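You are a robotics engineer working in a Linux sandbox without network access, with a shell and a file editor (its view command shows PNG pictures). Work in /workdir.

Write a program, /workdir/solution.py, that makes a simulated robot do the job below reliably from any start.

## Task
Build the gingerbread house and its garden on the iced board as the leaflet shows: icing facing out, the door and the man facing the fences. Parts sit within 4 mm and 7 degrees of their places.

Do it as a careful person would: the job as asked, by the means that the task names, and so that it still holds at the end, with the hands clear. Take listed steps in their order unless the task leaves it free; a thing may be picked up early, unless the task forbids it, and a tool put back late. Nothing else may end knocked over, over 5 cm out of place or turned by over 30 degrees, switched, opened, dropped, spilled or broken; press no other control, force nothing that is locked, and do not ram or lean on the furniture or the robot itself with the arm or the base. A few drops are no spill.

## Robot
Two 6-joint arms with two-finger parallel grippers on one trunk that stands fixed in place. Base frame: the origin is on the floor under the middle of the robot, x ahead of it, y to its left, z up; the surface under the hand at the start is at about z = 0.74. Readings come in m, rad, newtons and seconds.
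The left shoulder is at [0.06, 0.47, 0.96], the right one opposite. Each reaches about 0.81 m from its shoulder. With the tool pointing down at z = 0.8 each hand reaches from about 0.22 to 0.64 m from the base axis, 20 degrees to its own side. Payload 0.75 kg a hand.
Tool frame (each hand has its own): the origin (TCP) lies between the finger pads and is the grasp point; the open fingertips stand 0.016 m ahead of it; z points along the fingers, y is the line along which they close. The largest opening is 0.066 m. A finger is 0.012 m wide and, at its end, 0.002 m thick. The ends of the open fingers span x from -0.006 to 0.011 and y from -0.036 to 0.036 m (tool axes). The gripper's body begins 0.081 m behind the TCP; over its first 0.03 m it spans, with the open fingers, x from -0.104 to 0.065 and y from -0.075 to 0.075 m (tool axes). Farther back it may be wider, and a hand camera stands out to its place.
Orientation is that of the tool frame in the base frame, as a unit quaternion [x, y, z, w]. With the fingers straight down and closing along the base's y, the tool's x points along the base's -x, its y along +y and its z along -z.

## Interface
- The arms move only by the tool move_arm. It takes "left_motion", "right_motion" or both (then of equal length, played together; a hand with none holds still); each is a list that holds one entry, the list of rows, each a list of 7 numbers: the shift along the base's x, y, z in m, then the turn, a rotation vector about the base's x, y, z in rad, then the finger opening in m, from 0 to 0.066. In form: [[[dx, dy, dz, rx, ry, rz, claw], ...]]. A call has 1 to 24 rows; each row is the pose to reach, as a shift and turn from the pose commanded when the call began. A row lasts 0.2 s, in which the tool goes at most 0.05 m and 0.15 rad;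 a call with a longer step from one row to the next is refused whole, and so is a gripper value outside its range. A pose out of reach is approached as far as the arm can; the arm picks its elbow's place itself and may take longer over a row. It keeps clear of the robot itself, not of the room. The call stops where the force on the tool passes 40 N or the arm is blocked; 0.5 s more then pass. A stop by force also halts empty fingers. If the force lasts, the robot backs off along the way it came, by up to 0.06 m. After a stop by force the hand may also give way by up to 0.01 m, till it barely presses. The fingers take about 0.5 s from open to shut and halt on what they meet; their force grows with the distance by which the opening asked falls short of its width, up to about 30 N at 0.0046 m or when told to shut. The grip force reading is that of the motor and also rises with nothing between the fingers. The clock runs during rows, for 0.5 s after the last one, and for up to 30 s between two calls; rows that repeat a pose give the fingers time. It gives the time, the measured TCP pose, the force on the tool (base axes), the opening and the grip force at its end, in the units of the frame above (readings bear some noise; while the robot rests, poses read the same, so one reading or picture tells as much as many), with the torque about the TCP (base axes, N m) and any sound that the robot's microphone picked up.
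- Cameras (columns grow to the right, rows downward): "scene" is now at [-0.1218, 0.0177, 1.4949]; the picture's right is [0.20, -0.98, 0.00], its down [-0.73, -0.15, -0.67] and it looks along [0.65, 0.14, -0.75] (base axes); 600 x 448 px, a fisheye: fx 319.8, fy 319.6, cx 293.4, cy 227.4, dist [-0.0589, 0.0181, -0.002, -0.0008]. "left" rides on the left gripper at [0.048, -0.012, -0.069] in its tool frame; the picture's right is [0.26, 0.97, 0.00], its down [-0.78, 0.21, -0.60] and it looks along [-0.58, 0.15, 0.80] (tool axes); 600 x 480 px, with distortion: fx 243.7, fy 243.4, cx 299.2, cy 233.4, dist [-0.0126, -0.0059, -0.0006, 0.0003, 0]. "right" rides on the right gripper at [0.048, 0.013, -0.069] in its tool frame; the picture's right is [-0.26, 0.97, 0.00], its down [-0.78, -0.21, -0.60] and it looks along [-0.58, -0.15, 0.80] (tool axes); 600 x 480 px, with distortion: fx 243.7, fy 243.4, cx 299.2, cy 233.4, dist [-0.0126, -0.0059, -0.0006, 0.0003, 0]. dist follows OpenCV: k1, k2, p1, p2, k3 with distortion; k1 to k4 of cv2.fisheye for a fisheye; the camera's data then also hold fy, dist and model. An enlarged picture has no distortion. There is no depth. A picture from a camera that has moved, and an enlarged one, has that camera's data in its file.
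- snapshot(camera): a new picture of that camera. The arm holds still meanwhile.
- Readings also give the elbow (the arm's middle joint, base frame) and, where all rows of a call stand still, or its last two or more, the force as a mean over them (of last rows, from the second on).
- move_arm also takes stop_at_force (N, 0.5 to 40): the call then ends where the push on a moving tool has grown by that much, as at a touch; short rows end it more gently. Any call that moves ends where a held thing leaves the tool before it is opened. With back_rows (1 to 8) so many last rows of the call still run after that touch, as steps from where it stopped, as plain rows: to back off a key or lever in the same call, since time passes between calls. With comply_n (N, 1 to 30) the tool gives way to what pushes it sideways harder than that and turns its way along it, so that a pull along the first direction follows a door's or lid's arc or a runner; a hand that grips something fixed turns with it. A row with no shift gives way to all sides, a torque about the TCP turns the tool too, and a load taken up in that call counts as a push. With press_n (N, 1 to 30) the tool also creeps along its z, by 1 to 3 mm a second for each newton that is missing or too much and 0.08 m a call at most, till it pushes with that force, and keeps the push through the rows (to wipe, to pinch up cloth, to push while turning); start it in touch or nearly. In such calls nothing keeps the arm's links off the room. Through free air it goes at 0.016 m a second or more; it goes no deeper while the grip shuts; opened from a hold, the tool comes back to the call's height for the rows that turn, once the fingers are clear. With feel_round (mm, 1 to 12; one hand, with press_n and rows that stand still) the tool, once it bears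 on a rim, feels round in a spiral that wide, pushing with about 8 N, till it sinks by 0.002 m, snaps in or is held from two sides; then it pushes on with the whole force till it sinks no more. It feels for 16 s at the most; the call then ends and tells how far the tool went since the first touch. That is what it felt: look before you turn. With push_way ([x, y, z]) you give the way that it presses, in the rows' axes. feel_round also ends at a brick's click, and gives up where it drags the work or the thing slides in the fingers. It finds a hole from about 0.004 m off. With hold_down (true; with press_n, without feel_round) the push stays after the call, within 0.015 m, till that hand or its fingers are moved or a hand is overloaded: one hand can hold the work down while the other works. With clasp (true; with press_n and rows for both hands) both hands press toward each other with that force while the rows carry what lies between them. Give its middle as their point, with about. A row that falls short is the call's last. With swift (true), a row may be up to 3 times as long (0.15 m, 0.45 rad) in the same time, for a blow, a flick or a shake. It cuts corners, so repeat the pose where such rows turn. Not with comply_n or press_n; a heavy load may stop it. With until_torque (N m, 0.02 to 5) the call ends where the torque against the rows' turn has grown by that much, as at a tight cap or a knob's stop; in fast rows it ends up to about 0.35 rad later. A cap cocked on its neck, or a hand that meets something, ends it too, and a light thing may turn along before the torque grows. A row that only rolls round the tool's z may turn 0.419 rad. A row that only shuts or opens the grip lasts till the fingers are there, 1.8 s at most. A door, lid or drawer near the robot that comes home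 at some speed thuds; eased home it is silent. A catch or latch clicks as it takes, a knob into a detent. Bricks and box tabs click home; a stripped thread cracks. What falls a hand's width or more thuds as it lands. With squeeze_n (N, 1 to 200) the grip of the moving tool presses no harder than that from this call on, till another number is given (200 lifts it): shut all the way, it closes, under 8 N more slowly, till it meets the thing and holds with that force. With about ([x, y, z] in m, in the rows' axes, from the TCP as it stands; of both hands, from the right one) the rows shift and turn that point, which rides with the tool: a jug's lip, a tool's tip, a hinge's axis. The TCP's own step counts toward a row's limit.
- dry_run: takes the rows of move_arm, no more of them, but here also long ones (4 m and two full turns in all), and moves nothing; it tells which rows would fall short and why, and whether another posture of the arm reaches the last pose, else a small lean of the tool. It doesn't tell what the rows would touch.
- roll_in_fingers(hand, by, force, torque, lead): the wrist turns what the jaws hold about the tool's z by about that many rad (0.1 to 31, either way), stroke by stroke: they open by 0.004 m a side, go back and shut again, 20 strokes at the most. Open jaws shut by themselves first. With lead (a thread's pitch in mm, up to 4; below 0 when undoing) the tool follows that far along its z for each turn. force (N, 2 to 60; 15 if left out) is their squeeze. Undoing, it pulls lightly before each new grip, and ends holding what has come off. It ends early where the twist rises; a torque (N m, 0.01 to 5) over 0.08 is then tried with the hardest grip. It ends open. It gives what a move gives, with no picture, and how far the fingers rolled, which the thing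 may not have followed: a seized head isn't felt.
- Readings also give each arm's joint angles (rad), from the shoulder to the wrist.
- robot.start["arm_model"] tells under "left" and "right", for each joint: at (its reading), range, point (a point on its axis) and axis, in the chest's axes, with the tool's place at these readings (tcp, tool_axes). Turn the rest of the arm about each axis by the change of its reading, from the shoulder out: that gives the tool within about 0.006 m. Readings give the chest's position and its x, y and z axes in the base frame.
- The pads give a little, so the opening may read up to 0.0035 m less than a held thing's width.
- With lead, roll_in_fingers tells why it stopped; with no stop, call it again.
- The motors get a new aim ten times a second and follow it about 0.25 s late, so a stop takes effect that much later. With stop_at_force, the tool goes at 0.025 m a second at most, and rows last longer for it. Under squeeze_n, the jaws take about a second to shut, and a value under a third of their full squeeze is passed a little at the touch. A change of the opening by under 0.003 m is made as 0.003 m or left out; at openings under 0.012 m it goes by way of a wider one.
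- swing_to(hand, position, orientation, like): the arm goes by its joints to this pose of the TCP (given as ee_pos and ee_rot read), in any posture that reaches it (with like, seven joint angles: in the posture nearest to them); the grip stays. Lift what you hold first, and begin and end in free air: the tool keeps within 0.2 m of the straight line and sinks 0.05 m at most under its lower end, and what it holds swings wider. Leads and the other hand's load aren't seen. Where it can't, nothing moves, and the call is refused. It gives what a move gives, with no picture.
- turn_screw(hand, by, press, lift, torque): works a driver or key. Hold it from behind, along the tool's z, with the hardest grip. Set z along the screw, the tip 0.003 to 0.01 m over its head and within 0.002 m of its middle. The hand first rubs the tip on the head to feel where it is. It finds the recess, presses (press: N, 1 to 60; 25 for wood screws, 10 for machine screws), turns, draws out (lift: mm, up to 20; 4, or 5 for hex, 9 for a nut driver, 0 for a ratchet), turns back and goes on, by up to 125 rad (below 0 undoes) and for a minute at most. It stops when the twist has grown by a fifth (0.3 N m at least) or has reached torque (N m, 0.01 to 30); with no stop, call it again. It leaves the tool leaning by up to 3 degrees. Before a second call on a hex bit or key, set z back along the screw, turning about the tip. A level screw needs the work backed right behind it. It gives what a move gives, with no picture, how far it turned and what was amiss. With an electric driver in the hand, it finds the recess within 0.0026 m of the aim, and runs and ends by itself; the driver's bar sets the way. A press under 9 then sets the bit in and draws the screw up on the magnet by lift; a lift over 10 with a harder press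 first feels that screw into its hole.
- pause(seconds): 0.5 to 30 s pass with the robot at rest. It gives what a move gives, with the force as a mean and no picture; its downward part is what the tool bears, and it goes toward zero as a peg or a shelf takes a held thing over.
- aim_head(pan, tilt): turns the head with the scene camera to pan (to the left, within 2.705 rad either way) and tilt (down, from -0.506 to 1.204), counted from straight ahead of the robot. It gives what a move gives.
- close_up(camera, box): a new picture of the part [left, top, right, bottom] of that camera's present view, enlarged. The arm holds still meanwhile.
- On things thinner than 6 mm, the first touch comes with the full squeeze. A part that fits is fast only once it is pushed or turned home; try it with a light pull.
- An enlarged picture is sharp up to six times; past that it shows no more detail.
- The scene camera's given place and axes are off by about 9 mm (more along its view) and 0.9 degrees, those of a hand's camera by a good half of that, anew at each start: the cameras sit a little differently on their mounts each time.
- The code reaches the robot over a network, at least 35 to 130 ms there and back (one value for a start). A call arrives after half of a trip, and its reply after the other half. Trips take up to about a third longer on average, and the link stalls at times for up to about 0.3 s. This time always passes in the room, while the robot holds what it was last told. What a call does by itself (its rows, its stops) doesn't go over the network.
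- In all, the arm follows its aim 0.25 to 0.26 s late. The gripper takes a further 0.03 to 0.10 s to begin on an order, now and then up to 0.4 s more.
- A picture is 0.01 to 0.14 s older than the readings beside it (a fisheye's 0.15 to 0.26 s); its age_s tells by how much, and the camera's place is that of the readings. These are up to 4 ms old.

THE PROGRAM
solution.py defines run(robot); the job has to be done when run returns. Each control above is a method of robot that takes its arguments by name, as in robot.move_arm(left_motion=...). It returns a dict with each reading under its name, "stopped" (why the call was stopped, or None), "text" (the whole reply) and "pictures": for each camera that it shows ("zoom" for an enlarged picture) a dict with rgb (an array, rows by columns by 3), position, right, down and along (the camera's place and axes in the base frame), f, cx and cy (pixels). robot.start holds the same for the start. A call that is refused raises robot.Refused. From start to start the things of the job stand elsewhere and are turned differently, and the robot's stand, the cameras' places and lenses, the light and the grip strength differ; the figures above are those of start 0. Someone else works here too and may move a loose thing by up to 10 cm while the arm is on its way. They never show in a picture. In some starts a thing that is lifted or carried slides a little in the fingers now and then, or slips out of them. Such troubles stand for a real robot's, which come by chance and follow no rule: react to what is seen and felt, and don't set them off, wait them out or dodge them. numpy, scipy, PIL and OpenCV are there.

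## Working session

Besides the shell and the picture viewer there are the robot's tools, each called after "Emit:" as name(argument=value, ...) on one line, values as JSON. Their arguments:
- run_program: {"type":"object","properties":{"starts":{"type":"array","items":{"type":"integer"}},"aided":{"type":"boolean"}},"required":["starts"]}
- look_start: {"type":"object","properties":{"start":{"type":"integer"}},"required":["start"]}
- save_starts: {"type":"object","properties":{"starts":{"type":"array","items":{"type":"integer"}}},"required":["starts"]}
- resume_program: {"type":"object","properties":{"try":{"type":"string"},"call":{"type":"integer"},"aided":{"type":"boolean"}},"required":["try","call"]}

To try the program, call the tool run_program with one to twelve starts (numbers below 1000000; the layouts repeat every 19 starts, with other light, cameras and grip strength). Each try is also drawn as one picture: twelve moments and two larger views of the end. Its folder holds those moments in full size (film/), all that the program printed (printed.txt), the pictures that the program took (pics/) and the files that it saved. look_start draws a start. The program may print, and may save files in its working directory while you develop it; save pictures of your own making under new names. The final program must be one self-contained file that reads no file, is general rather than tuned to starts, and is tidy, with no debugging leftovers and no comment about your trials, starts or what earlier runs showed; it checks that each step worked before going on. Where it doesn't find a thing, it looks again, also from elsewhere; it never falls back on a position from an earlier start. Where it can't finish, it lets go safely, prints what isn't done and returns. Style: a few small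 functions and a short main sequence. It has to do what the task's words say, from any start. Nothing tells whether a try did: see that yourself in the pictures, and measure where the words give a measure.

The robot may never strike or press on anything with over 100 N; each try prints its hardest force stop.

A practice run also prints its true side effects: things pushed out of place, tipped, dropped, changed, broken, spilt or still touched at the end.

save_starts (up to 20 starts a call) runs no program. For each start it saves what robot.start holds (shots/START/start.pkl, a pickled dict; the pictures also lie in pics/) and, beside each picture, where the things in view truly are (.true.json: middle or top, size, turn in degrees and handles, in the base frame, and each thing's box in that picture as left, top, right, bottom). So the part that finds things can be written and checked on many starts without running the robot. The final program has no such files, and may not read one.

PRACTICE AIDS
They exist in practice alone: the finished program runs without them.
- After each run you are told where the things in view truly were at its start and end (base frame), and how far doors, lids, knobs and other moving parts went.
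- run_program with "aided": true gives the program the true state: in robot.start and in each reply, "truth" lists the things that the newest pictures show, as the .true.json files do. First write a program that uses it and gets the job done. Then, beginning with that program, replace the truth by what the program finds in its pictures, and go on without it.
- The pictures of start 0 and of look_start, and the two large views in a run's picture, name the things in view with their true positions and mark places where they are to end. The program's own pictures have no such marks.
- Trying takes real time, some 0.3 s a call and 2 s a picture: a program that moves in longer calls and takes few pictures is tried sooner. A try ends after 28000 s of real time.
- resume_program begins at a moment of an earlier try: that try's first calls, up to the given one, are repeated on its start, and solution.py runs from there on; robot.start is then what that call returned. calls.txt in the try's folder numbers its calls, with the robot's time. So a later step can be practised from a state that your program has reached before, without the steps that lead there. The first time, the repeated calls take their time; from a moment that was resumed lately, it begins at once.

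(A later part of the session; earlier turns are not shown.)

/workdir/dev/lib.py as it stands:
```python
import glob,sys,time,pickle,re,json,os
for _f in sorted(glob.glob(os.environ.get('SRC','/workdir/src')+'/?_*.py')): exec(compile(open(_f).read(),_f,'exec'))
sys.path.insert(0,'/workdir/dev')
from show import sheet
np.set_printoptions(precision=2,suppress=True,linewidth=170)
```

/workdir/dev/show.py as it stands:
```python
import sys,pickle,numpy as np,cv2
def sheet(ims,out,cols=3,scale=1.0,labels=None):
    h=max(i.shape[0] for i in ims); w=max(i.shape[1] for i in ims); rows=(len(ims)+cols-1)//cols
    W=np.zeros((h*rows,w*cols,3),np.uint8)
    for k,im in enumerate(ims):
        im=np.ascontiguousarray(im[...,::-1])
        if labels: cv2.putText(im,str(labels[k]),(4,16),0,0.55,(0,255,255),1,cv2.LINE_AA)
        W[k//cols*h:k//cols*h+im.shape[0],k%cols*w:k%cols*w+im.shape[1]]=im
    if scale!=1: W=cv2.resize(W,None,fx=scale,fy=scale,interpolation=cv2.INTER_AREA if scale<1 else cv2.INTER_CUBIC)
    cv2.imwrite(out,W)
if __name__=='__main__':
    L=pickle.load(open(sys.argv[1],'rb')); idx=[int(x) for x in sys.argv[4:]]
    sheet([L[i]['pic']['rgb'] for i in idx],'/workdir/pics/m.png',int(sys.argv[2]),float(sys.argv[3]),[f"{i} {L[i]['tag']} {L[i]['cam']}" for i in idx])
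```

```bash
cd /workdir; cat dev/ana.py | head -120; ls runs 2>/dev/null | tail -20; ls
```

```text
exec(open('/workdir/dev/lib.py').read()); exec(open('/workdir/dev/keep.py').read())
def rundir(r):
    if os.path.isdir('/workdir/runs/'+r): return '/workdir/runs/'+r
    a,b=r.split(':'); return '/workdir/runs/%03d_start%s'%(int(a),b)
def load(r):
    G=pickle.load(open(rundir(r)+'/log.pkl','rb')); G['dir']=rundir(r); return G
def image(G,n):
    if 'files' not in G:
        fs=sorted((f for f in glob.glob(G['dir']+'/pics/*.png') if not os.path.basename(f).startswith('000')),key=lambda f:int(os.path.basename(f).split('_')[0]))
        ns=[c[0] for c in G['calls'] if c[3].get('pictures')]
        if len(ns)!=len(fs): print('picture count',len(ns),len(fs))
        G['files']=dict(zip(ns[::-1],fs[::-1]))
    return cv2.imread(G['files'][n])[...,::-1]
def restore(G,m):
    w,cls,d,thing,a,k=_loads(m['before']); v=object.__new__(View); v.__dict__.update(d); v.blurred={}
    v.image=image(G,m['n']).astype(np.float32); w.stage(v); return w,v,thing,a,k
def overlay(v,things,im=None,reach=3):
    im=np.ascontiguousarray(v.image.astype(np.uint8)) if im is None else im
    for t in things:
        o=Outline(v,t,t.T,700)
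        if len(o.points)==0: continue
        off,wt=o.edges(reach); ok=((np.abs(off)<1.3)&(wt>0.15)).any(1)
        for p,k in zip(o.pixels,ok): cv2.circle(im,(int(p[0]*16),int(p[1]*16)),14,(0,255,0) if k else (255,0,255),-1,cv2.LINE_AA,4)
    return im
def line(i,m):
    c=_KINDS[m['name']].core.centre if m['name'] in _KINDS else np.zeros(3)
    d=apply(inv(m['T0'])@m['T'],c)-c
    return '%d:n%d %s %s%s %s %s'%(i,m['n'],m['cam'][0],m['name'][:9],'*' if m['held'] else '',{True:'+',False:'NO',None:'none'}[m['r']],
        ' '.join('%.2f/%d'%f[:2] for f in m['fits']))+(' d%.1f,%.1f'%(norm(d)/MM,norm(twist_of(inv(m['T0'])@m['T'])[3:])/DEG) if m['r'] else '')
if __name__=='__main__':
    G=load(sys.argv[1]); cmd=sys.argv[2]
    if cmd=='ls':
        lo,hi=(int(sys.argv[3]),int(sys.argv[4])) if len(sys.argv)>3 else (0,1e9)
        items=[(m['n'],0,line(i,m)) for i,m in enumerate(G['meas'])]+[(n,1,'\n#%d %s\n'%(n,t)) for n,t in G['notes']]
        print(re.sub(r'( \| )?\n( \| )?\n?','\n',' | '.join(t for n,_,t in sorted(items,key=lambda x:x[:2]) if lo<=n<=hi)))
    if cmd=='see':
        ims=[];lab=[]
        for i in sys.argv[5:]:
            m=G['meas'][int(i.rstrip('br'))]; w,v,t,a,k=restore(G,m)
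            if i[-1] not in 'br':
                r=measure(w,v,t,*a,**k); w.stage(v)
            ims.append(overlay(v,[t]) if i[-1]!='r' else v.image.astype(np.uint8)); lab.append(line(int(i.rstrip('br')),m))
        sheet(ims,'/workdir/pics/m.png',int(sys.argv[3]),float(sys.argv[4]),lab)
class Replay:
    class Refused(Exception): pass
    class End(BaseException): pass
    def __init__(s,G,n=0):
        s.G=G; s.i=next((i for i,c in enumerate(G['calls']) if c[0]>n),0); s.n=n
        s.start=dict(G['start'],pictures={c:dict({k:np.array(v) if isinstance(v,list) else v for k,v in json.load(open(G['dir']+f'/pics/000_{c}.json')).items()},rgb=cv2.imread(G['dir']+f'/pics/000_{c}.png')[...,::-1]) for c in('scene','left','right') if os.path.exists(G['dir']+f'/pics/000_{c}.png')})
    def __getattr__(s,name):
        def call(**kw):
            if s.i>=len(s.G['calls']) or s.G['calls'][s.i][1]!=name: raise Replay.End(name)
            s.n,_,s.kw,o=s.G['calls'][s.i]; s.i+=1
            if 'refused' in o: raise s.Refused(o['refused'])
            o=dict(o); o['pictures']={c:dict(p,rgb=image(s.G,s.n)) for c,p in o['pictures'].items()}; return o
        return call
TRUE={'door gable':'gingerbread door gable','window gable':'gingerbread window gable','side wall':'gingerbread side wall','roof':'gingerbread roof','man':'gingerbread man','tree':'biscuit tree','fence':'wafer fence'}
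def truth_of(m,T):
    if m['name'] not in _KINDS: return None
    k=_KINDS[m['name']]; c=apply(T,k.core.centre); ts=[t for t in m['truth'] or () if t['name']==TRUE.get(m['name'],m['name'])]
    return min(ts,key=lambda t:norm(t['centre']-c)) if ts else None
def board_error(G):
    ms=[m for m in G['meas'] if m['name']=='iced board' and m['r'] and truth_of(m,m['T'])]
    return lambda n:(lambda m:m['T'][:3,3]-np.r_[truth_of(m,m['T'])['centre'][:2],TABLE])(min(ms,key=lambda m:abs(m['n']-n)))
if __name__=='__main__' and cmd=='tr':
    be=board_error(G); lo,hi=int(sys.argv[3]),int(sys.argv[4])
    for i,m in enumerate(G['meas']):
        if lo<=m['n']<=hi and (sys.argv[5] in m['name']) and (t:=truth_of(m,m['T'])):
            c=_KINDS[m['name']].core.centre; f=lambda T:'%s y%.0f t%.0f'%(((apply(T,c)-t['centre']-be(m['n']))/MM).round(1),np.degrees(np.arctan2(T[1,0],T[0,0])),np.degrees(np.arccos(T[2,2])))
            print(line(i,m),'| before',f(m['T0']),'| after',f(m['T']),'| true',t['yaw'],t['tilt'])
if __name__=='__main__' and cmd=='tr2':
    be=board_error(G); lo,hi=int(sys.argv[3]),int(sys.argv[4]); items=[]
    for n,ms in itertools.groupby(enumerate(G['meas']),key=lambda x:x[1]['n']):
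        ms=list(ms); i,m=ms[-1]
        if lo<=n<=hi:
            s='%d:n%d %s '%(i,n,m['cam'][0])+' '.join('%s%s%s%.1f/%d'%(x['name'][:2],'*'*x['held'],{True:'+',False:'NO',None:'_'}[x['r']],*x['fits'][-1][:2]) for _,x in ms)
            if t:=truth_of(m,m['T']):
                T=m['T']; e=(apply(T,_KINDS[m['name']].core.centre)-t['centre']-be(n))/MM
                s+=' e(%.1f %.1f %.1f) y%.0f/%.0f t%.0f/%.0f'%(*e,np.degrees(np.arctan2(T[1,0],T[0,0])),t['yaw'],np.degrees(np.arccos(T[2,2].clip(-1,1))),t['tilt'])
            items.append((n,0,s))
    items+=[(n,1,'#%d %s'%(n,t)) for n,t in G['notes'] if lo<=n<=hi]
    print('\n'.join(t for _,_,t in sorted(items)))
010_start15
010_start4
011_start31
011_start32
011_start33
011_start38
011_start42
011_start43
011_start46
011_start49
012_start34
012_start35
012_start36
012_start39
012_start40
012_start41
012_start44
012_start45
012_start47
012_start48
dev
lay.py
lay.txt
mont.py
old
pics
runs
shots
solution.py
src
start0
```

```bash
cd /workdir; cat dev/wrap.py dev/keep.py dev/x4.py; timeout 200 python dev/ana.py 012:41 ls | grep '#' | tail -50
```

```text
_G=dict(calls=[],meas=[],cks={},notes=[],n=0,truth=None,t=0)
def _say(*a): print('[%d]'%_G['n'],*a); _G['notes'].append((_G['n'],' '.join(map(str,a))))
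class _Robot:
    def __init__(s,r): s.r=r; s.start=r.start; s.Refused=r.Refused
    def __getattr__(s,name):
        def call(**kw):
            _G['n']+=1
            try: o=getattr(s.r,name)(**kw)
            except s.Refused as e: _G['calls'].append((_G['n'],name,kw,dict(refused=str(e)))); raise
            _G['truth']=o.get('truth',_G['truth']); _G['t']=o.get('time',_G['t'])
            _G['calls'].append((_G['n'],name,kw,{k:({c:{a:b for a,b in p.items() if a!='rgb'} for c,p in v.items()} if k=='pictures' else v) for k,v in o.items()}))
            return o
        return call
def _name(t): return t.kind.name if t.kind else 'fingers'
_picture=World.picture
def _pic(w,*a,**k):
    v=_picture(w,*a,**k); v.n=_G['n']; return v
World.picture=_pic
_measure=measure
def measure(w,view,thing,*a,**k):
    before=_dumps((w,view.__class__,{x:y for x,y in view.__dict__.items() if x not in('blurred','solids')},thing,a,k)) if _G.get('full',1) else None
    _G['fits']=[]; t0=time.process_time(); T0=thing.T.copy()
    r=_measure(w,view,thing,*a,**k)
    _G['meas'].append(dict(n=view.n,name=_name(thing),cam=view.camera.name,r=r,fits=list(_G['fits']),before=before,T0=T0,T=thing.T.copy(),camT=view.camera.T.copy(),
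        board=w.board.T.copy(),truth=_G['truth'],cpu=time.process_time()-t0,held=bool(w.holder(thing))))
    return r
_fit=fit
def fit(*a,**k):
    m=_fit(*a,**k); _G.setdefault('fits',[]).append((m.share,m.count,m.twist)); return m
def _ck(w,tag): _G['cks'][_G['n']]=(tag,_dumps(w))
_plan=plan
def plan(w,part,place):
    _ck(w,'plan '+part.kind.name); step=_plan(w,part,place)
    if step: _G['notes'].append((_G['n'],'%s %s %s'%(step[0].__name__,step[1].name,part.kind.name)))
    return step
_get_ready=get_ready
def get_ready(w):
    _G['w']=w
    if not _G.get('resumed'): _get_ready(w); _ck(w,'ready')
_World=World
_run=run
def _main(robot): _run(robot)
def _resume(run_dir,n):
    _G.update(resumed=pickle.load(open(f'/workdir/runs/{run_dir}/log.pkl','rb'))['cks'][n][1],n=n) if isinstance(run_dir,str) else _G.update(resumed=base64.b64decode(run_dir),n=n)
def World(robot):
    return _loads(_G['resumed'],robot) if _G.get('resumed') else _World(robot)
_print=print
def print(*a):
    _print(*((('[%d]'%_G['n'],) if not str(a[0]).startswith('[') else ())+a))
    if not str(a[0]).startswith('['):
        _G['notes'].append((_G['n'],'!! '+' '.join(map(str,a)))); _G['total']=_G.get('total',0)+1
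        if _G['total']>_G.get('maxtotal',9): raise KeyboardInterrupt
def run(robot):
    t0=time.time(); np.set_printoptions(precision=2,suppress=True,linewidth=200)
    _G['start']={k:v for k,v in robot.start.items() if k!='pictures'}
    try: _main(_Robot(robot))
    except KeyboardInterrupt: _print('too many troubles')
    except BaseException: _print(traceback.format_exc()[-1500:])
    w=_G.pop('w',None)
    if w: _ck(w,'end')
    _print('calls %d sim %.0f s real %.0f s cpu %.0f s'%(_G['n'],_G['t'],time.time()-t0,time.process_time()))
    pickle.dump(_G,open('log.pkl','wb'))
import pickle, time, traceback, io, zlib, base64
_KINDS={k.name:k for k in (BOARD,LEAFLET,DOOR,WINDOW,SIDE,TREE,MAN,FENCE,ROOF,CANDY,RED_LOLLY,YELLOW_LOLLY,*STANDS)}
_REG={**{('K',n):k for n,k in _KINDS.items()},**{('L',n):k.look for n,k in _KINDS.items()},**{('C',n):k.core for n,k in _KINDS.items()},
      ('S','G'):GROUND,('S','T'):TRUNK,('S','F'):FOREARM,('S','U'):UPPER_ARM}
_IDS={id(v):k for k,v in _REG.items()}
_CLS={c.__name__:c for c in (World,Frame,Arm,Belief,Solid,View,Pinch,Place,Match)}
class _P(pickle.Pickler):
    def persistent_id(s,o):
        if type(o).__name__=='_Robot': return ('R',)
        if isinstance(o,type) and _CLS.get(o.__name__) is o: return ('T',o.__name__)
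        if isinstance(o,np.ndarray) and o.ndim==3 and o.shape[2]==3 and o.size>100000: return ('I',o.shape)
        return _IDS.get(id(o))
    def reducer_override(s,o):
        if _CLS.get(type(o).__name__) is type(o):
            if isinstance(o,tuple): return tuple.__new__,(type(o),tuple(o))
            return object.__new__,(type(o),),o.__dict__
        return NotImplemented
def _dumps(o):
    b=io.BytesIO(); _P(b).dump(o); return zlib.compress(b.getvalue(),1)
def _loads(b,robot=None):
    class U(pickle.Unpickler):
        def persistent_load(s,k):
            return robot if k[0]=='R' else _CLS[k[1]] if k[0]=='T' else np.zeros(k[1],np.uint8) if k[0]=='I' else _REG[k]
    return U(io.BytesIO(zlib.decompress(b))).load()
_KEYS={0: [0.498, -0.078, 0.517, 0.196, 0.535, -0.372], 1: [0.462, -0.042, 0.476, 0.222, 0.466, -0.322], 2: [0.427, -0.148, 0.452, 0.111, 0.432, -0.42], 3: [0.462, -0.042, 0.463, 0.22, 0.476, -0.33], 4: [0.462, 0.028, 0.475, 0.266, 0.499, -0.266], 5: [0.462, 0.028, 0.483, 0.265, 0.49, -0.265], 6: [0.462, 0.028, 0.466, 0.284, 0.467, -0.244], 7: [0.498, -0.007, 0.503, 0.243, 0.553, -0.303], 8: [0.392, 0.028, 0.419, 0.269, 0.404, -0.262], 9: [0.533, -0.042, 0.545, 0.22, 0.559, -0.328], 10: [0.462, -0.113, 0.476, 0.16, 0.491, -0.415], 11: [0.462, 0.028, 0.476, 0.289, 0.486, -0.252], 12: [0.392, -0.113, 0.414, 0.138, 0.397, -0.385], 13: [0.427, -0.007, 0.436, 0.23, 0.466, -0.289], 14: [0.462, -0.113, 0.481, 0.161, 0.468, -0.385], 15: [0.427, -0.078, 0.432, 0.172, 0.497, -0.385], 16: [0.392, 0.028, 0.409, 0.287, 0.387, -0.266], 17: [0.462, 0.028, 0.481, 0.279, 0.453, -0.267], 18: [0.392, 0.028, 0.421, 0.287, 0.4, -0.248]}
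class _Skip(BaseException): pass
_print2=print
def print(*a):
    _print2(*a)
    if not str(a[0]).startswith('['):
        _G['tr']=_G.get('tr',0)+1
        if _G['tr']>_G.get('maxtr',3): raise _Skip()
def _main(robot):
    w=World(robot); get_ready(w); P=list(itertools.chain(*STEPS))
    key=min(_KEYS,key=lambda k:norm(np.array(_KEYS[k])-np.concatenate([t.T[:2,3] for t in (w.board,*w.stands[:2])]))); fails=0
    _say('layout',key,'unknown',[t.kind.name for t in w.things if not t.known])
    for i in _JOBS[key]:
        _G['tr']=0
        try: fill(w,P[i]); _say('DONE',i,'%.2f'%min(misfit(w,p,P[i]) for p in w.things),'t=%.0f'%_G['t'])
        except (_Skip,Trouble) as e:
            _say('SKIP',i,P[i].kind.name,e); fails+=1; _G['tr']=0
            if i<7 or fails>1: return
            clear_hands(w)
    _G['tr']=0; inspect(w); _say('misfits',[round(float(min(misfit(w,p,P[i]) for p in w.things)),2) for i in _JOBS[key]])
#55 pick_up left window gable
#65 hand_over left window gable
#83 put_down right window gable
#102 pick_up left door gable
#115 put_down left door gable
#138 pick_up left side wall
#148 put_down left side wall
#170 pick_up left side wall
#183 put_down left side wall
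#207 !! the side wall doesn't go in
#207 put_down left side wall
#230 pick_up left side wall
#243 hand_over left side wall
#260 put_down right side wall
#294 pick_up left roof
#305 put_down left roof
#324 pick_up right roof
#337 put_down right roof
#364 pick_up left roof
#374 put_down left roof
#400 pick_up right candy stick
#410 put_down right candy stick
#438 pick_up right tree
#448 hand_over right tree
#465 put_down left tree
#482 pick_up left tree
#494 put_down left tree
#512 pick_up right tree
#523 put_down right tree
#545 pick_up right red lollipop
#555 put_down right red lollipop
#588 pick_up right yellow lollipop
#591 !! the yellow lollipop isn't where it should be
#600 pick_up right yellow lollipop
#606 !! the yellow lollipop isn't where it should be
#615 pick_up right yellow lollipop
#618 !! the yellow lollipop isn't where it should be
#627 pick_up right yellow lollipop
#630 !! the yellow lollipop isn't where it should be
#639 pick_up right yellow lollipop
#642 !! the yellow lollipop isn't where it should be
#651 pick_up right yellow lollipop
#657 !! the yellow lollipop isn't where it should be
#667 pick_up right yellow lollipop
#670 !! the yellow lollipop isn't where it should be
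#679 pick_up right yellow lollipop
#683 !! the yellow lollipop isn't where it should be
#692 pick_up right yellow lollipop
#698 !! the yellow lollipop isn't where it should be
```

```bash
cd /workdir; timeout 200 python dev/ana.py 012:41 tr2 540 660; timeout 100 python dev/ana.py 012:41 ls 0 56 | tr '|' '\n' | grep lolli
```

```text
519:n542 s re+0.9/121 e(-13.6 6.0 10.9) y-147/15 t80/81
520:n545 r re+1.0/170 e(-0.4 -1.4 0.9) y-148/15 t81/81
#545 pick_up right red lollipop
521:n547 r re+1.0/192 e(-1.2 -1.4 1.3) y-147/15 t80/81
522:n549 r re+1.0/173 e(-1.1 -1.5 1.1) y-147/15 t80/81
523:n554 s re*_0.0/2 e(-0.6 -2.1 0.1) y-147/17 t80/81
524:n555 r re*+0.9/169 e(-1.9 -2.0 0.1) y-147/17 t80/81
#555 put_down right red lollipop
526:n559 s ic+0.8/33 re*_0.0/0 e(-1.8 2.3 2.0) y120/-122 t0/4
528:n560 r ic+0.9/186 re*+0.9/152 e(-0.9 0.1 0.9) y120/-122 t4/4
530:n563 s ic+0.9/46 re*_0.0/0 e(-1.6 -1.3 -0.6) y120/-122 t0/0
532:n564 r ic+0.7/317 re*+0.8/154 e(-1.5 -0.7 -0.5) y120/-122 t0/0
534:n565 l ic+0.7/450 re*+0.9/130 e(-0.2 0.8 -0.6) y120/-122 t0/0
536:n568 s ic+0.9/42 re*_0.0/0 e(0.2 -0.2 -0.0) y120/-122 t0/1
538:n569 r ic+0.7/420 re*+0.8/141 e(0.1 -0.0 -1.0) y120/-122 t0/1
540:n570 l ic+0.7/450 re*+0.8/114 e(0.2 -0.0 0.2) y120/-122 t0/1
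542:n572 s ic+0.7/41 re*_0.0/0 e(0.6 0.7 -0.6) y120/-122 t0/0
544:n573 r ic+0.8/450 re*+0.8/130 e(0.5 0.7 -0.6) y120/-122 t0/0
546:n574 l ic+0.7/450 re*+0.7/102 e(0.5 0.6 -0.3) y120/-122 t0/0
548:n578 r ic+0.8/349 re+0.9/153 e(-1.7 0.2 0.2) y120/-122 t1/3
549:n585 s ye+0.9/139 e(9.9 -6.8 -19.2) y-152/-110 t94/139
550:n588 r ye+0.6/186 e(14.9 -3.1 -16.1) y-130/-110 t80/139
#588 pick_up right yellow lollipop
551:n590 r yeNO0.3/170 e(14.9 -3.1 -16.1) y-130/-110 t80/139
552:n591 s yeNO0.4/85 e(14.9 -3.1 -16.1) y-130/-110 t80/139
#591 !! the yellow lollipop isn't where it should be
553:n595 s yeNO0.4/133 e(14.9 -3.1 -16.1) y-130/-110 t80/139
554:n597 s ye+0.8/137 e(9.8 -5.7 -19.7) y-150/-110 t90/139
555:n600 r ye+0.6/199 e(15.0 -2.5 -17.2) y-127/-110 t76/139
#600 pick_up right yellow lollipop
556:n602 r yeNO0.2/154 e(15.0 -2.5 -17.2) y-127/-110 t76/139
557:n603 s ye+0.6/49 e(15.2 2.3 -22.3) y-130/-110 t80/139
558:n605 r yeNO0.2/151 e(15.2 2.3 -22.3) y-130/-110 t80/139
559:n606 s yeNO0.5/75 e(15.2 2.3 -22.3) y-130/-110 t80/139
#606 !! the yellow lollipop isn't where it should be
560:n610 s yeNO0.4/111 e(15.2 2.3 -22.3) y-130/-110 t80/139
561:n612 s ye+0.9/143 e(9.4 -6.4 -19.1) y-151/-110 t92/139
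562:n615 r ye+0.6/190 e(14.9 -2.5 -15.8) y-128/-110 t81/139
#615 pick_up right yellow lollipop
563:n617 r yeNO0.3/176 e(14.9 -2.5 -15.8) y-128/-110 t81/139
564:n618 s ye_0.8/24 e(15.8 2.3 -23.0) y-126/-110 t77/139
#618 !! the yellow lollipop isn't where it should be
565:n622 s yeNO0.4/115 e(15.8 2.3 -23.0) y-126/-110 t77/139
566:n624 s ye+0.8/127 e(10.8 -5.6 -23.6) y-147/-110 t82/139
567:n627 r ye+0.6/194 e(15.1 -2.5 -16.3) y-126/-110 t79/139
#627 pick_up right yellow lollipop
568:n629 r yeNO0.3/176 e(15.1 -2.5 -16.3) y-126/-110 t79/139
569:n630 s ye_0.0/14 e(15.1 -2.5 -16.3) y-126/-110 t79/139
#630 !! the yellow lollipop isn't where it should be
570:n634 s yeNO0.4/130 e(15.1 -2.5 -16.3) y-126/-110 t79/139
571:n636 s ye+0.8/127 e(10.7 -5.6 -23.6) y-147/-110 t82/139
572:n639 r ye+0.6/201 e(14.3 -2.5 -15.7) y-127/-110 t79/139
#639 pick_up right yellow lollipop
573:n641 r yeNO0.2/148 e(14.3 -2.5 -15.7) y-127/-110 t79/139
574:n642 s ye_0.6/16 e(14.3 -2.5 -15.7) y-127/-110 t79/139
#642 !! the yellow lollipop isn't where it should be
575:n646 s yeNO0.3/132 e(14.3 -2.5 -15.7) y-127/-110 t79/139
576:n648 s ye+0.8/127 e(10.7 -5.6 -23.6) y-147/-110 t82/139
577:n651 r ye+0.6/186 e(14.6 -2.7 -15.5) y-128/-110 t81/139
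#651 pick_up right yellow lollipop
578:n653 r yeNO0.3/155 e(14.6 -2.7 -15.5) y-128/-110 t81/139
579:n654 s ye+0.8/31 e(15.7 4.0 -24.9) y-125/-110 t76/139
580:n656 r yeNO0.3/140 e(15.7 4.0 -24.9) y-125/-110 t76/139
581:n657 s ye_0.0/0 e(15.7 4.0 -24.9) y-125/-110 t76/139
#657 !! the yellow lollipop isn't where it should be
 8:n14 s red lolli + 0.79/91 0.85/104 d2.7,8.5 
```

```bash
cd /workdir; timeout 200 python dev/ana.py 012:41 see 3 0.8 549 550 551 549r 550r 551r
```

```text
(no output)
```

View /workdir/pics/m.png

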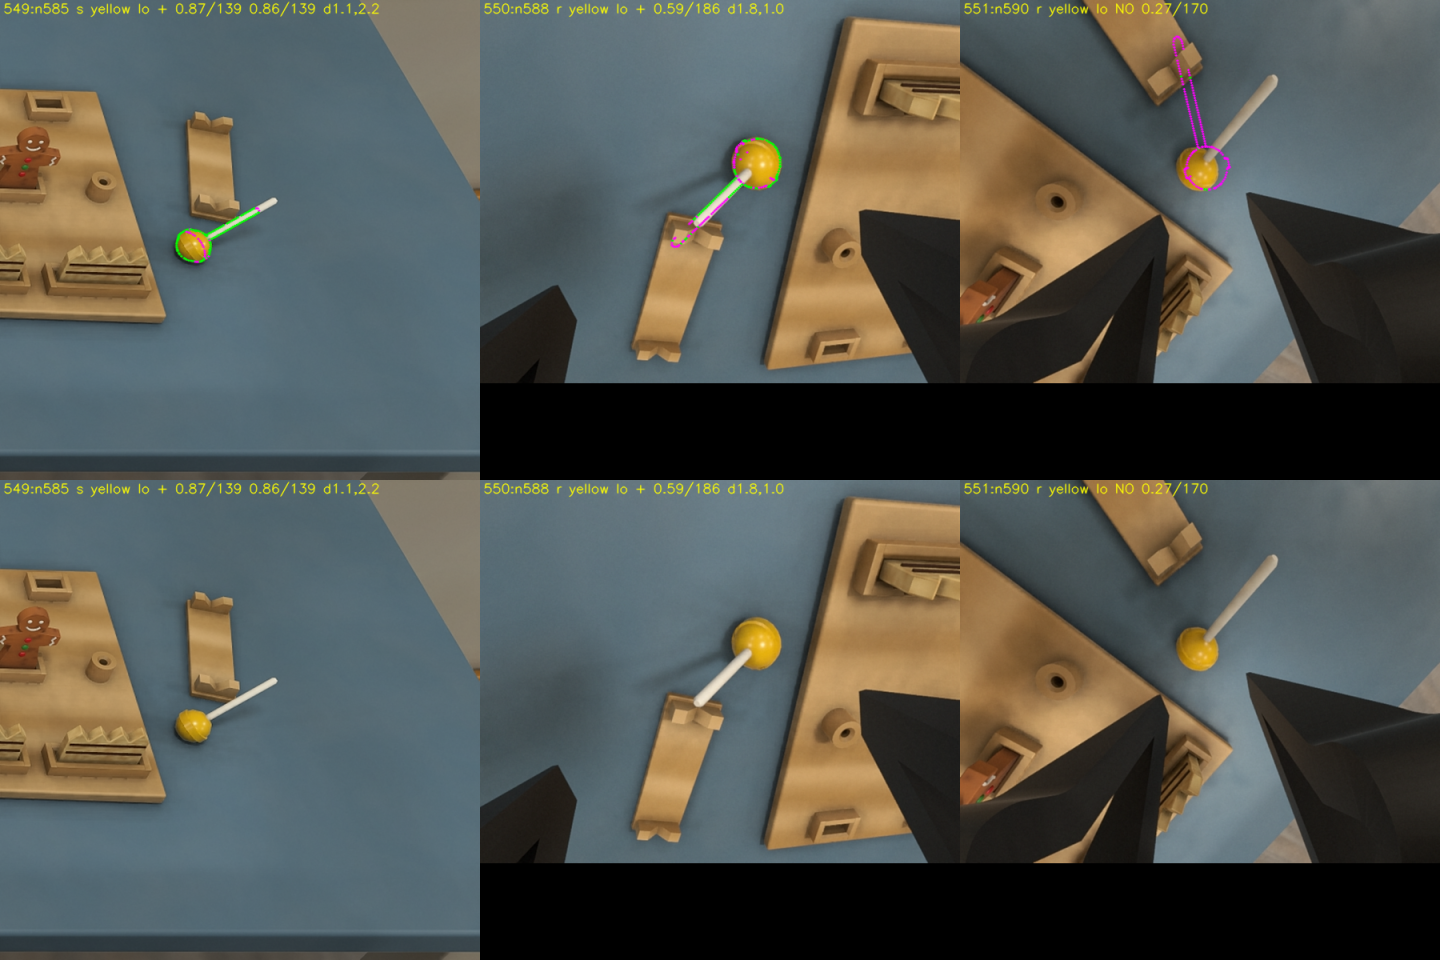

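```bash
cd /workdir; timeout 200 python dev/ana.py 012:45 tr2 735 850
```

```text
634:n738 r ic+0.9/450 ma+0.9/306 e(0.4 0.4 -0.8) y-90/-90 t0/0
#738 pick_up right fence
636:n741 r tr+0.8/436 fe+0.8/277 e(-1.8 -0.3 -0.8) y-88/-88 t0/0
638:n743 r tr+0.8/450 fe+0.8/128 e(-1.8 -0.3 -0.8) y-88/-88 t0/0
639:n748 s fe*+0.9/380 e(-1.0 0.0 -2.2) y-88/-87 t0/0
640:n749 r fe*+0.9/241 e(-0.1 -0.1 -2.7) y-88/-87 t3/0
#749 put_down right fence
642:n753 s ic+0.8/178 fe*+0.7/44 e(3.0 1.7 -1.0) y90/90 t2/3
644:n754 r ic+0.7/303 fe*NO0.5/339 e(-1.4 -0.2 -2.0) y91/90 t2/3
646:n756 s ic+0.8/149 fe*+0.6/53 e(0.3 0.8 -0.5) y90/90 t1/1
648:n757 r ic+0.8/450 fe*NO0.3/286 e(-0.2 0.5 -0.8) y90/89 t1/1
650:n760 s ic+0.7/131 fe*_0.5/23 e(0.3 0.2 -1.7) y89/89 t0/2
652:n761 r ic+0.8/450 fe*+0.7/358 e(0.5 0.5 -2.1) y89/89 t1/2
654:n763 s ic+0.7/119 fe*_0.7/18 e(0.9 0.3 -2.7) y90/90 t0/4
656:n764 r ic+0.7/450 fe*NO0.5/208 e(0.9 0.4 -2.7) y90/90 t0/4
#766 !! the fence has shifted in the hand
#766 put_down right fence
658:n768 s ic+0.8/198 fe*+0.6/42 e(1.2 2.1 -1.8) y89/90 t1/3
660:n769 r ic+0.8/308 fe*NO0.4/266 e(1.2 0.9 -1.8) y89/90 t1/3
662:n771 s ic+0.7/156 fe*+0.5/48 e(1.7 1.5 -1.4) y90/91 t1/2
664:n772 r ic+0.8/450 fe*NO0.4/286 e(1.7 1.4 -1.4) y90/91 t1/2
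666:n775 s ic+0.7/133 fe*_0.6/23 e(1.3 1.0 -1.2) y89/90 t1/3
668:n776 r ic+0.8/450 fe*+0.6/329 e(1.1 0.9 -1.3) y90/90 t1/3
670:n778 s ic+0.7/118 fe*_0.5/25 e(1.3 2.0 -2.1) y90/90 t1/4
672:n779 r ic+0.8/450 fe*+0.8/224 e(-1.8 1.9 -2.5) y90/90 t13/4
#781 !! the fence doesn't go in
#781 put_down right fence
674:n783 s ic+0.9/48 fe*_0.0/0 e(-0.8 1.5 -3.5) y90/90 t0/10
676:n784 r ic+0.8/386 fe*+0.6/288 e(-0.7 1.3 -2.4) y90/90 t1/10
678:n786 s ic+0.8/45 fe*_0.0/0 e(-0.3 1.7 -2.1) y89/90 t0/12
680:n787 r ic+0.8/357 fe*+0.7/279 e(-0.5 1.6 -1.8) y90/90 t1/12
682:n789 s ic+0.7/54 fe*_0.0/0 e(-0.8 0.5 -2.1) y90/89 t0/12
684:n790 r ic+0.9/319 fe*+0.6/297 e(-0.8 0.6 -1.9) y90/89 t0/12
#792 !! the fence doesn't go in
#792 put_down right fence
686:n794 s ic+0.9/40 fe*_0.0/0 e(-1.1 0.8 -1.9) y90/89 t0/12
688:n795 r ic+0.8/407 fe*NO0.5/304 e(-1.1 0.6 -2.0) y90/89 t0/12
689:n797 s fe*_0.0/0 e(-0.3 1.2 -2.5) y38/38 t20/30
690:n798 r fe*+0.6/252 e(0.6 -0.5 -2.5) y38/38 t30/30
692:n800 s ic+0.7/169 fe*_0.6/23 e(0.8 0.9 -3.3) y89/89 t0/1
694:n801 r ic+0.7/315 fe*NO0.4/282 e(-0.1 0.2 -3.2) y89/89 t0/1
696:n803 s ic+0.7/105 fe*_0.4/20 e(0.8 1.4 -2.6) y90/89 t0/0
698:n804 r ic+0.7/258 fe*NO0.5/265 e(0.8 1.1 -2.8) y90/89 t0/0
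#806 !! the fence has shifted in the hand
#806 put_down right fence
700:n808 s ic+0.8/171 fe*_0.9/22 e(0.8 0.6 -2.8) y89/89 t0/1
702:n809 r ic+0.7/316 fe*NO0.4/287 e(0.9 0.6 -2.8) y89/89 t0/1
703:n811 s fe*_0.0/1 e(0.2 0.9 -2.6) y38/38 t14/15
704:n812 r fe*+0.6/280 e(0.1 1.0 -2.3) y38/38 t14/15
706:n814 s ic+0.8/163 fe*_0.8/18 e(-0.1 0.4 -2.2) y90/90 t0/0
708:n815 r ic+0.7/312 fe*NO0.4/275 e(0.1 0.4 -2.1) y90/90 t0/0
710:n817 s ic+0.7/98 fe*_0.5/15 e(-0.2 1.0 -2.0) y90/90 t0/0
712:n818 r ic+0.8/264 fe*+0.5/274 e(-0.2 0.9 -2.2) y90/90 t0/0
714:n821 s ic+0.7/83 fe*_0.0/10 e(0.8 0.4 -2.5) y90/90 t0/1
716:n822 r ic+0.7/248 fe*+0.5/213 e(0.8 0.4 -2.6) y90/90 t0/1
718:n824 s ic+0.7/63 fe*_0.0/0 e(0.1 0.6 -3.3) y90/90 t0/1
720:n825 r ic+0.7/447 fe*NO0.4/195 e(0.2 0.6 -3.3) y90/90 t0/1
#827 !! the fence has shifted in the hand
#827 put_down right fence
722:n829 s ic+0.8/178 fe*_0.8/28 e(0.0 0.3 -3.1) y90/90 t0/1
724:n830 r ic+0.7/325 fe*NO0.5/293 e(0.1 0.3 -3.1) y90/90 t0/1
725:n832 s fe*_0.0/1 e(0.1 1.0 -3.3) y37/37 t14/15
726:n833 r fe*+0.6/282 e(-0.2 1.3 -2.8) y37/37 t14/15
728:n835 s ic+0.8/156 fe*_1.0/15 e(-0.1 0.2 -2.2) y90/90 t0/1
730:n836 r ic+0.7/318 fe*NO0.4/292 e(0.1 0.6 -2.3) y90/90 t1/1
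732:n838 s ic+0.8/91 fe*_0.0/8 e(0.2 0.5 -3.0) y90/90 t0/1
734:n839 r ic+0.7/267 fe*+0.6/270 e(0.2 0.3 -2.2) y90/90 t1/1
736:n842 s ic+0.8/68 fe*_0.0/0 e(0.5 1.3 -2.9) y90/90 t0/0
738:n843 r ic+0.8/233 fe*NO0.5/220 e(0.5 1.1 -2.9) y89/90 t0/0
#845 !! the fence has shifted in the hand
```

```bash
cd /workdir; timeout 200 python dev/ana.py 012:45 see 2 1.2 644 644r 656 680
```

```text
(no output)
```

View /workdir/pics/m.png

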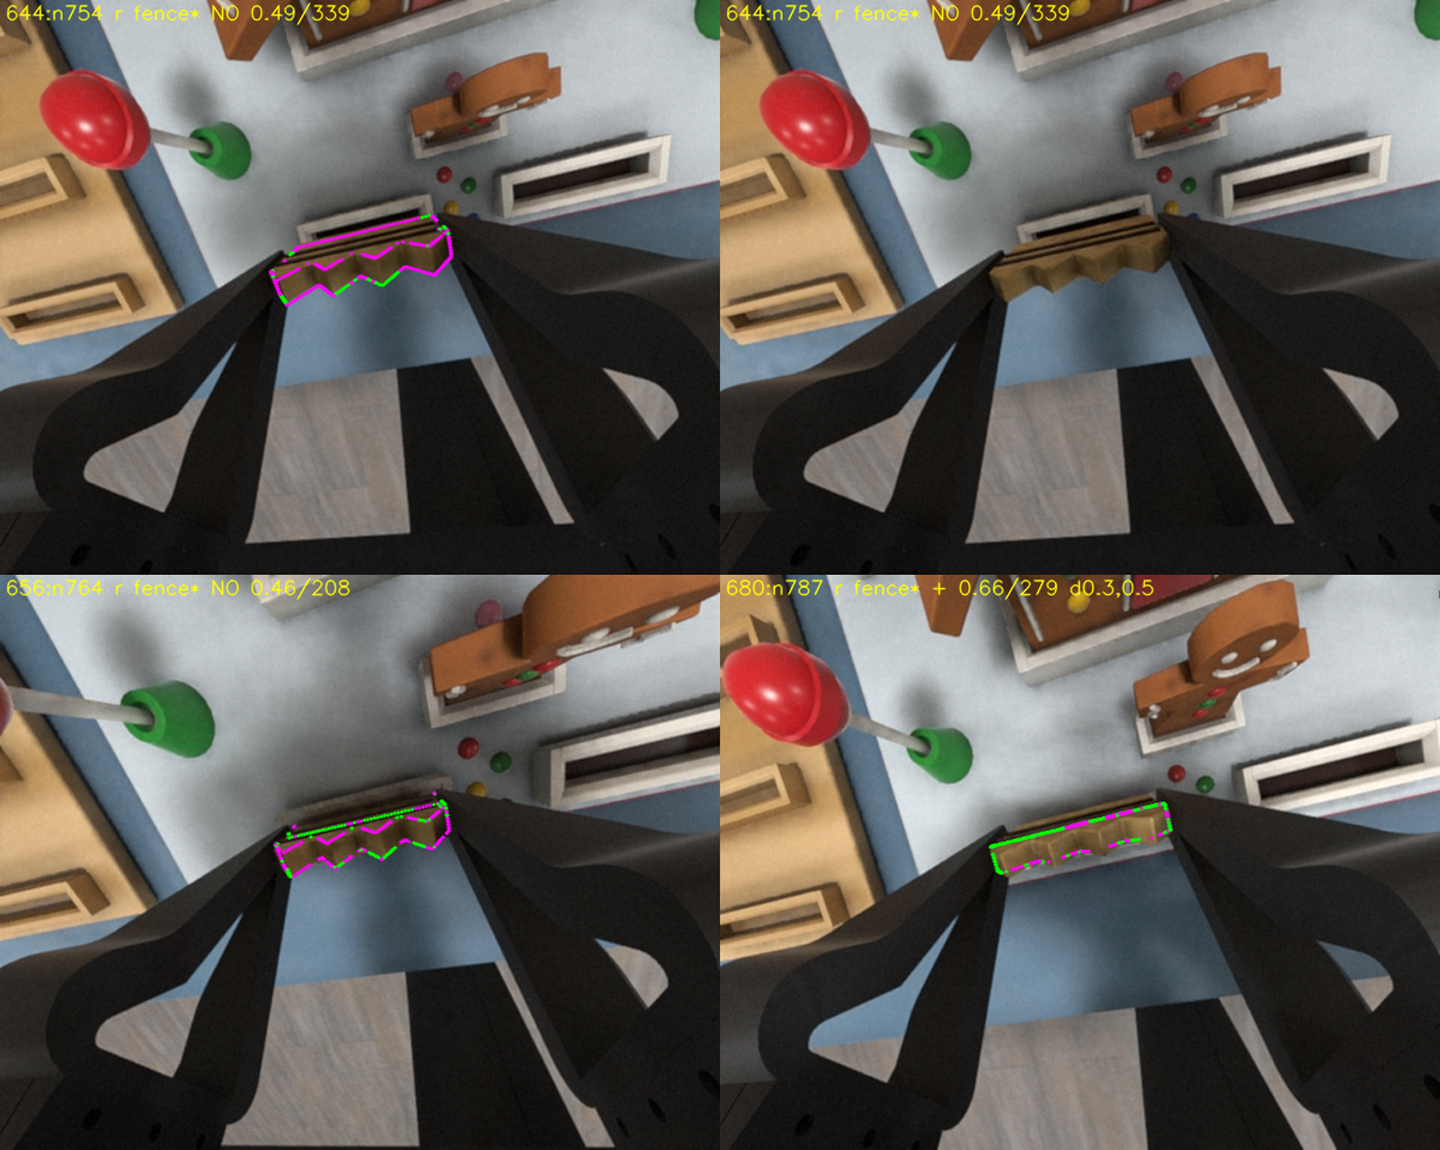

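```bash
cd /workdir; cat dev/reg.py; cat dev/lib.py; cat /tmp/ed.py; cat dev/mock.py
```

```text
# regression: re-measure logged pictures; prints share and error against truth (old -> new)
import sys
__name__='x'
exec(open('/workdir/dev/ana.py').read())
def err(m,T,be):
    t=truth_of(m,T)
    if t is None: return np.nan,np.nan
    k=_KINDS[m['name']]; e=norm(apply(T,k.core.centre)-t['centre']-be(m['n']))/MM
    a=abs(np.degrees(np.arccos(T[2,2]))-t['tilt'])
    if not k.round: a=np.hypot(a,(np.degrees(np.arctan2(T[1,0],T[0,0]))-t['yaw']+90)%180-90) if t['tilt']<20 else a
    return e,a
f0=fit; fits=[]
def fit(*a,**k):
    r=f0(*a,**k); fits.append(r); return r
rows={}
for R in sys.argv[2:]:
    G=load(R); be=board_error(G)
    for i,m in enumerate(G['meas']):
        if not m['before'] or not re.search(sys.argv[1],m['name']): continue
        w,v,t,a,k=restore(G,m); fits.clear(); t0=time.process_time(); r=measure(w,v,t,*a,**k)
        rows.setdefault((m['name'][:9],m['cam'][0]=='s',m['held']),[]).append((m['r'] is True,r is True,m['fits'][-1][0],fits[-1].share,*err(m,m['T'],be),*err(m,t.T,be),time.process_time()-t0,r is None))
for k,v in sorted(rows.items()):
    v=np.array(v,float); q=lambda c:'%.1f/%.1f'%(np.nanmedian(v[:,c]),np.nanmax(v[:,c])) if np.isfinite(v[:,c]).any() else '-'
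    print('%-9s %s%s n%3d ok %3d>%3d none %d share %.2f>%.2f min %.2f>%.2f mm %s>%s deg %s>%s cpu %.2f'%(k[0],'s' if k[1] else 'h','*' if k[2] else ' ',len(v),v[:,0].sum(),v[:,1].sum(),v[:,9].sum(),np.median(v[:,2]),np.median(v[:,3]),v[:,2].min(),v[:,3].min(),q(4),q(6),q(5),q(7),v[:,8].mean()))
import glob,sys,time,pickle,re,json,os
for _f in sorted(glob.glob(os.environ.get('SRC','/workdir/src')+'/?_*.py')): exec(compile(open(_f).read(),_f,'exec'))
sys.path.insert(0,'/workdir/dev')
from show import sheet
np.set_printoptions(precision=2,suppress=True,linewidth=170)
import re
def sub(f,a,b,n=1):
    p='/workdir/src/'+f; s=open(p).read(); assert s.count(a)>=1,(f,a); assert n==0 or s.count(a)==n,(f,a,s.count(a)); open(p,'w').write(s.replace(a,b))
def cut(f,a,b,new):
    p='/workdir/src/'+f; s=open(p).read(); i=s.index(a); j=s.index(b,i) if b else len(s); open(p,'w').write(s[:i]+new+s[j:])
exec(open('/workdir/dev/lib.py').read())
def layouts():
    L={}
    for line in open('/workdir/lay.txt'):
        if line.startswith('START'): cur=L.setdefault(int(line.split()[1]),[]); continue
        m=re.match(r'\s+([a-z ]+?)\s+(\[.*?\]) (\[.*?\]) (\S+) (\S+) ',line)
        cur.append((m[1],np.array(eval(m[2])),float(m[4]),float(m[5])))
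    return L
LAY=layouts()
class R:
    class Refused(Exception): pass
def mock_world(k):
    r=R(); r.start=pickle.load(open(f'/workdir/shots/{k}/start.pkl','rb'))
    w=World(r); w.scene.put(None,at(-120,0,1490),0)
    for s in w.stands: s.known=False
    roofs=[t for t in w.loose if t.kind is ROOF]
    for name,c,yaw,tilt in LAY[k]:
        flat=pose([*c[:2],TABLE])@at(yaw=yaw)
        if name=='iced board':
            w.board.put(None,flat,0); w.leaflet.put(None,flat@at(0,220),0)
            w.table=Solid([(box(c[0]/MM-200,c[0]/MM+520,c[1]/MM-650,c[1]/MM+650,715,740),CLOTH)])
        if name=='wall stand': w.stands[0].put(None,flat,0)
        if name=='gingerbread door gable' and not w.stands[0].known: w.stands[0].put(None,flat@at(0,-35),0)
        if name=='gingerbread man' and not w.stands[1].known: w.stands[1].put(None,flat,0)
        if name=='trimmings stand': w.stands[1].put(None,flat,0)
        if name=='candy stick': w.stands[2].put(None,flat,0)
        if name=='gingerbread roof': roofs.pop().put(None,flat,0)
        if 'lollipop' in name:
            t=next(t for t in w.loose if t.kind.name==name)
            t.put(None,pose(c)@at(yaw=yaw)@turn(0,tilt*DEG)@pose(-t.kind.core.centre),0)
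    for a in w.arms: a.q=a.home.copy(); a.correct(0)
    return w
ROWS=[0]
def _drive(self,path,wait,touching=False):
    ROWS[0]+=len(path)+wait+2.5
    self.q=np.array(path[-1]); self.correct(0)
def _grip(self,gap):
    ROWS[0]+=7; self.claw=gap; self.gap=gap if gap else self._w
Arm.drive=_drive; Arm.grip=_grip
LOOKS=[0]
def look(w,c,*a,**k): LOOKS[0]+=1; return [True]*len(a)
def find(w,t):
    if not t.known: raise SystemExit
    park(w,*w.arms)
    if t.parent is None and not t.kind.steady and not peer_at(w,middle_of(t)): print('NOPEER',end=' ')
_take=take
def take(w,arm,part,G,grip):
    arm._w=grips_of(part.kind).pinches[grip].width; arm.gap=grips_of(part.kind).gaps[grip]
    return _take(w,arm,part,G,grip)
_plan=plan
def describe(step):
    if not step: return 'NOGRIP'
    f,arm,part=step[:3]; s=f'{f.__name__[:4]}:{arm.name[0]}'
    if f.__name__ in('pick_up','hand_over'):
        p=grips_of(part.kind).pinches[step[-1]]; G=step[-2]; s+=f'({p.point[0]:.0f},{p.point[2]:.0f},w{p.width:.0f})'
    else: s+=('%.0f'%(np.arccos(step[3].lean[2,2])/DEG) if any(step[3].local is p.local for p in itertools.chain(*STEPS)) else 'YARD' if step[3].local is YARD.local else 'TABLE')+f'(z{(w.board.T@step[3].local@step[4]@inv(part.local))[2,2]:.1f})'
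    return s
def plan(w,part,place):
    t=time.time(); step=_plan(w,part,place); print(describe(step)+(f'[{time.time()-t:.0f}s]' if time.time()-t>3 else ''),end=' ',flush=True); return step
_route=route
def route(w,arm,goal):
    t=time.time()
    try: r=_route(w,arm,goal)
    except Trouble:
        obs=w.obstacles(arm.load,arms=[w.other(arm)]); print('ROUTEFAIL',arm.q,goal,room_of(arm,np.array([arm.q,goal]),arm.gap if arm.load else max(arm.gap,arm.claw),obs,0.03,arm.load)/MM,w.other(arm).q); raise SystemExit
    if time.time()-t>1.5 or len(r)>3: print('{route %d %.0fs}'%(len(r),time.time()-t),end=' ')
    return r
if __name__=='__main__':
  for k in map(int,sys.argv[1:]):
    w=mock_world(k); t0=time.time(); ROWS[0]=LOOKS[0]=0
    print('== layout',k,'unknown:',[t.kind.name for t in w.things if not t.known])
    for place in itertools.chain(*STEPS):
        if not any(t.known and t.kind is place.kind and all(misfit(w,t,o)>1 for o in itertools.chain(*STEPS)) for t in w.things): continue
        print(place.kind.name[:6].upper(),end=' ')
        try: fill(w,place)
        except Trouble as e: print('FAILED',e); break
    print('  time %.0f s, sim %.0f s, looks %d'%(time.time()-t0,ROWS[0]*0.2,LOOKS[0]))
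```

```bash
cd /workdir; timeout 200 python dev/ana.py 012:35 tr2 535 650
```

```text
467:n536 r ye+0.9/146 e(-1.2 -3.4 1.5) y-86/65 t80/81
468:n541 s ye*+0.9/30 e(-2.4 -2.3 -0.5) y-86/62 t80/81
469:n542 r ye*+0.9/137 e(-2.2 -2.1 -0.2) y-86/62 t81/81
#542 put_down right yellow lollipop
471:n545 s ic+0.9/387 ye*+0.8/169 e(-0.5 -1.0 0.5) y-150/-46 t1/0
473:n546 r ic+0.7/229 ye*+0.8/136 e(-0.3 -1.0 0.3) y-150/-46 t0/0
475:n550 s ic_0.0/1 ye*_0.0/0 e(-0.6 -0.9 0.4) y-150/-46 t1/0
477:n551 r ic+0.6/259 ye*+0.6/145 e(0.0 -3.6 0.7) y-150/-46 t6/0
479:n552 l ic+0.8/321 ye*+0.8/143 e(1.0 0.1 0.5) y-150/-46 t3/0
481:n555 s ic_0.0/2 ye*_0.0/0 e(0.2 1.2 -5.3) y-151/-45 t1/5
483:n556 r ic+0.6/232 ye*+0.8/154 e(-1.0 -0.7 -0.1) y-151/-45 t5/5
485:n557 l ic+0.8/319 ye*+0.8/157 e(-1.0 -0.4 -0.1) y-151/-45 t5/5
#559 !! the yellow lollipop doesn't go in
#562 put_down right yellow lollipop
487:n564 s ic+0.9/396 ye*+0.9/176 e(-0.2 -0.6 1.2) y-150/-45 t1/0
489:n565 r ic+0.7/191 ye*+0.9/165 e(-0.2 -0.7 0.2) y-151/-45 t1/0
491:n569 s ic_0.0/4 ye*_0.0/0 e(-0.7 0.1 1.1) y-150/-45 t0/1
493:n570 r ic+0.6/260 ye*+0.7/148 e(-0.3 -0.0 0.8) y-150/-45 t0/1
495:n571 l ic+0.8/308 ye*+0.8/149 e(-0.5 0.2 0.5) y-150/-45 t0/1
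497:n573 s ic_0.0/6 ye*_0.0/0 e(0.1 -0.8 0.2) y-150/-45 t0/0
499:n574 r ic+0.7/264 ye*+0.7/169 e(0.2 -3.6 0.5) y-150/-45 t7/0
501:n575 l ic+0.8/303 ye*+0.8/133 e(-2.7 0.6 -0.1) y-149/-45 t7/0
#577 !! the yellow lollipop doesn't go in
#580 put_down right yellow lollipop
503:n582 s ic+0.9/393 ye*+0.8/166 e(-0.7 -0.4 -0.0) y-150/-45 t4/6
505:n583 r ic+0.7/261 ye*+0.8/134 e(-0.5 -0.3 0.3) y-150/-45 t6/6
507:n587 s ic_0.0/3 ye*_0.0/0 e(-0.1 -1.2 0.6) y-150/-45 t0/0
509:n588 r ic+0.7/220 ye*+0.7/159 e(-0.4 -4.2 1.3) y-151/-45 t7/0
511:n589 l ic+0.8/316 ye*+0.8/144 e(-0.6 -0.5 0.8) y-150/-45 t1/0
513:n591 s ic_0.0/7 ye*_0.0/0 e(-0.2 -0.3 0.2) y-150/-45 t0/0
515:n592 r ic+0.7/280 ye*+0.7/128 e(-3.8 -0.5 -0.3) y-147/-45 t9/0
517:n593 l ic+0.8/318 ye*+0.6/152 e(-3.7 0.3 0.0) y-148/-45 t8/0
#595 !! the yellow lollipop doesn't go in
#598 put_down right yellow lollipop
519:n600 s ic+0.9/398 ye*+0.9/165 e(-1.3 -0.4 0.2) y-151/-48 t5/6
521:n601 r ic+0.8/259 ye*+0.8/122 e(-0.9 -0.5 -0.3) y-151/-48 t6/6
523:n605 s ic_0.0/4 ye*_0.0/0 e(-0.2 -1.4 -0.1) y-150/-46 t0/0
525:n606 r ic+0.8/246 ye*+0.7/153 e(-1.4 -3.4 0.7) y-151/-46 t7/0
527:n607 l ic+0.8/300 ye*+0.9/156 e(-2.5 0.1 1.0) y-150/-46 t2/0
529:n610 s ic_0.0/8 ye*_0.0/0 e(-1.5 -0.1 0.7) y-150/-46 t0/2
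531:n611 r ic+0.7/242 ye*+0.7/146 e(-2.9 -0.4 1.0) y-149/-46 t5/2
533:n612 l ic+0.8/319 ye*+0.8/136 e(-3.1 -0.1 0.5) y-149/-46 t4/2
#614 !! the yellow lollipop doesn't go in
#617 put_down right yellow lollipop
535:n619 s ic+0.9/396 ye*+0.8/147 e(-0.3 -2.7 0.6) y-151/-48 t7/4
537:n620 r ic+0.8/257 ye*+0.8/148 e(1.6 -2.4 0.1) y-153/-48 t9/4
539:n624 s ic_0.0/4 ye*_0.0/0 e(1.8 -2.6 -0.8) y-150/-45 t0/6
541:n625 r ic+0.7/208 ye*+0.7/164 e(0.3 -4.5 0.0) y-150/-45 t6/6
543:n626 l ic+0.8/317 ye*+0.7/153 e(-1.7 -0.6 0.5) y-150/-45 t10/6
545:n629 s ic_0.0/4 ye*_0.0/0 e(-0.9 1.7 -4.4) y-150/-46 t1/6
547:n630 r ic+0.7/265 ye*+0.8/87 e(-2.6 3.2 -1.9) y-150/-46 t4/6
549:n631 l ic+0.8/314 ye*+0.8/168 e(-0.1 -0.1 -0.7) y-153/-46 t5/6
#633 !! the yellow lollipop doesn't go in
#636 put_down right yellow lollipop
551:n638 s ic+0.9/393 ye*+0.8/191 e(-0.2 -0.6 -0.1) y-150/-43 t2/2
553:n639 r ic+0.8/237 ye*+0.9/167 e(-0.0 -0.6 0.1) y-150/-43 t2/2
555:n643 s ic_0.0/5 ye*_0.0/0 e(-0.6 -0.9 0.2) y-150/-43 t0/1
557:n644 r ic+0.7/214 ye*+0.8/173 e(-0.1 0.1 -0.0) y-150/-43 t0/1
559:n645 l ic+0.8/324 ye*+0.7/161 e(-0.3 0.2 0.2) y-150/-43 t1/1
561:n648 s ic_0.0/7 ye*_0.0/0 e(-0.5 -0.5 -0.2) y-150/-43 t0/1
563:n649 r ic+0.7/245 ye*+0.8/162 e(-0.5 -0.5 -0.2) y-150/-43 t0/1
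565:n650 l ic+0.8/311 ye*+0.7/152 e(-0.5 -0.4 -0.1) y-150/-43 t0/1
```

```bash
cd /workdir; timeout 200 python dev/ana.py 012:35 see 3 0.8 477 499 509 477r 499r 501
```

```text
(no output)
```

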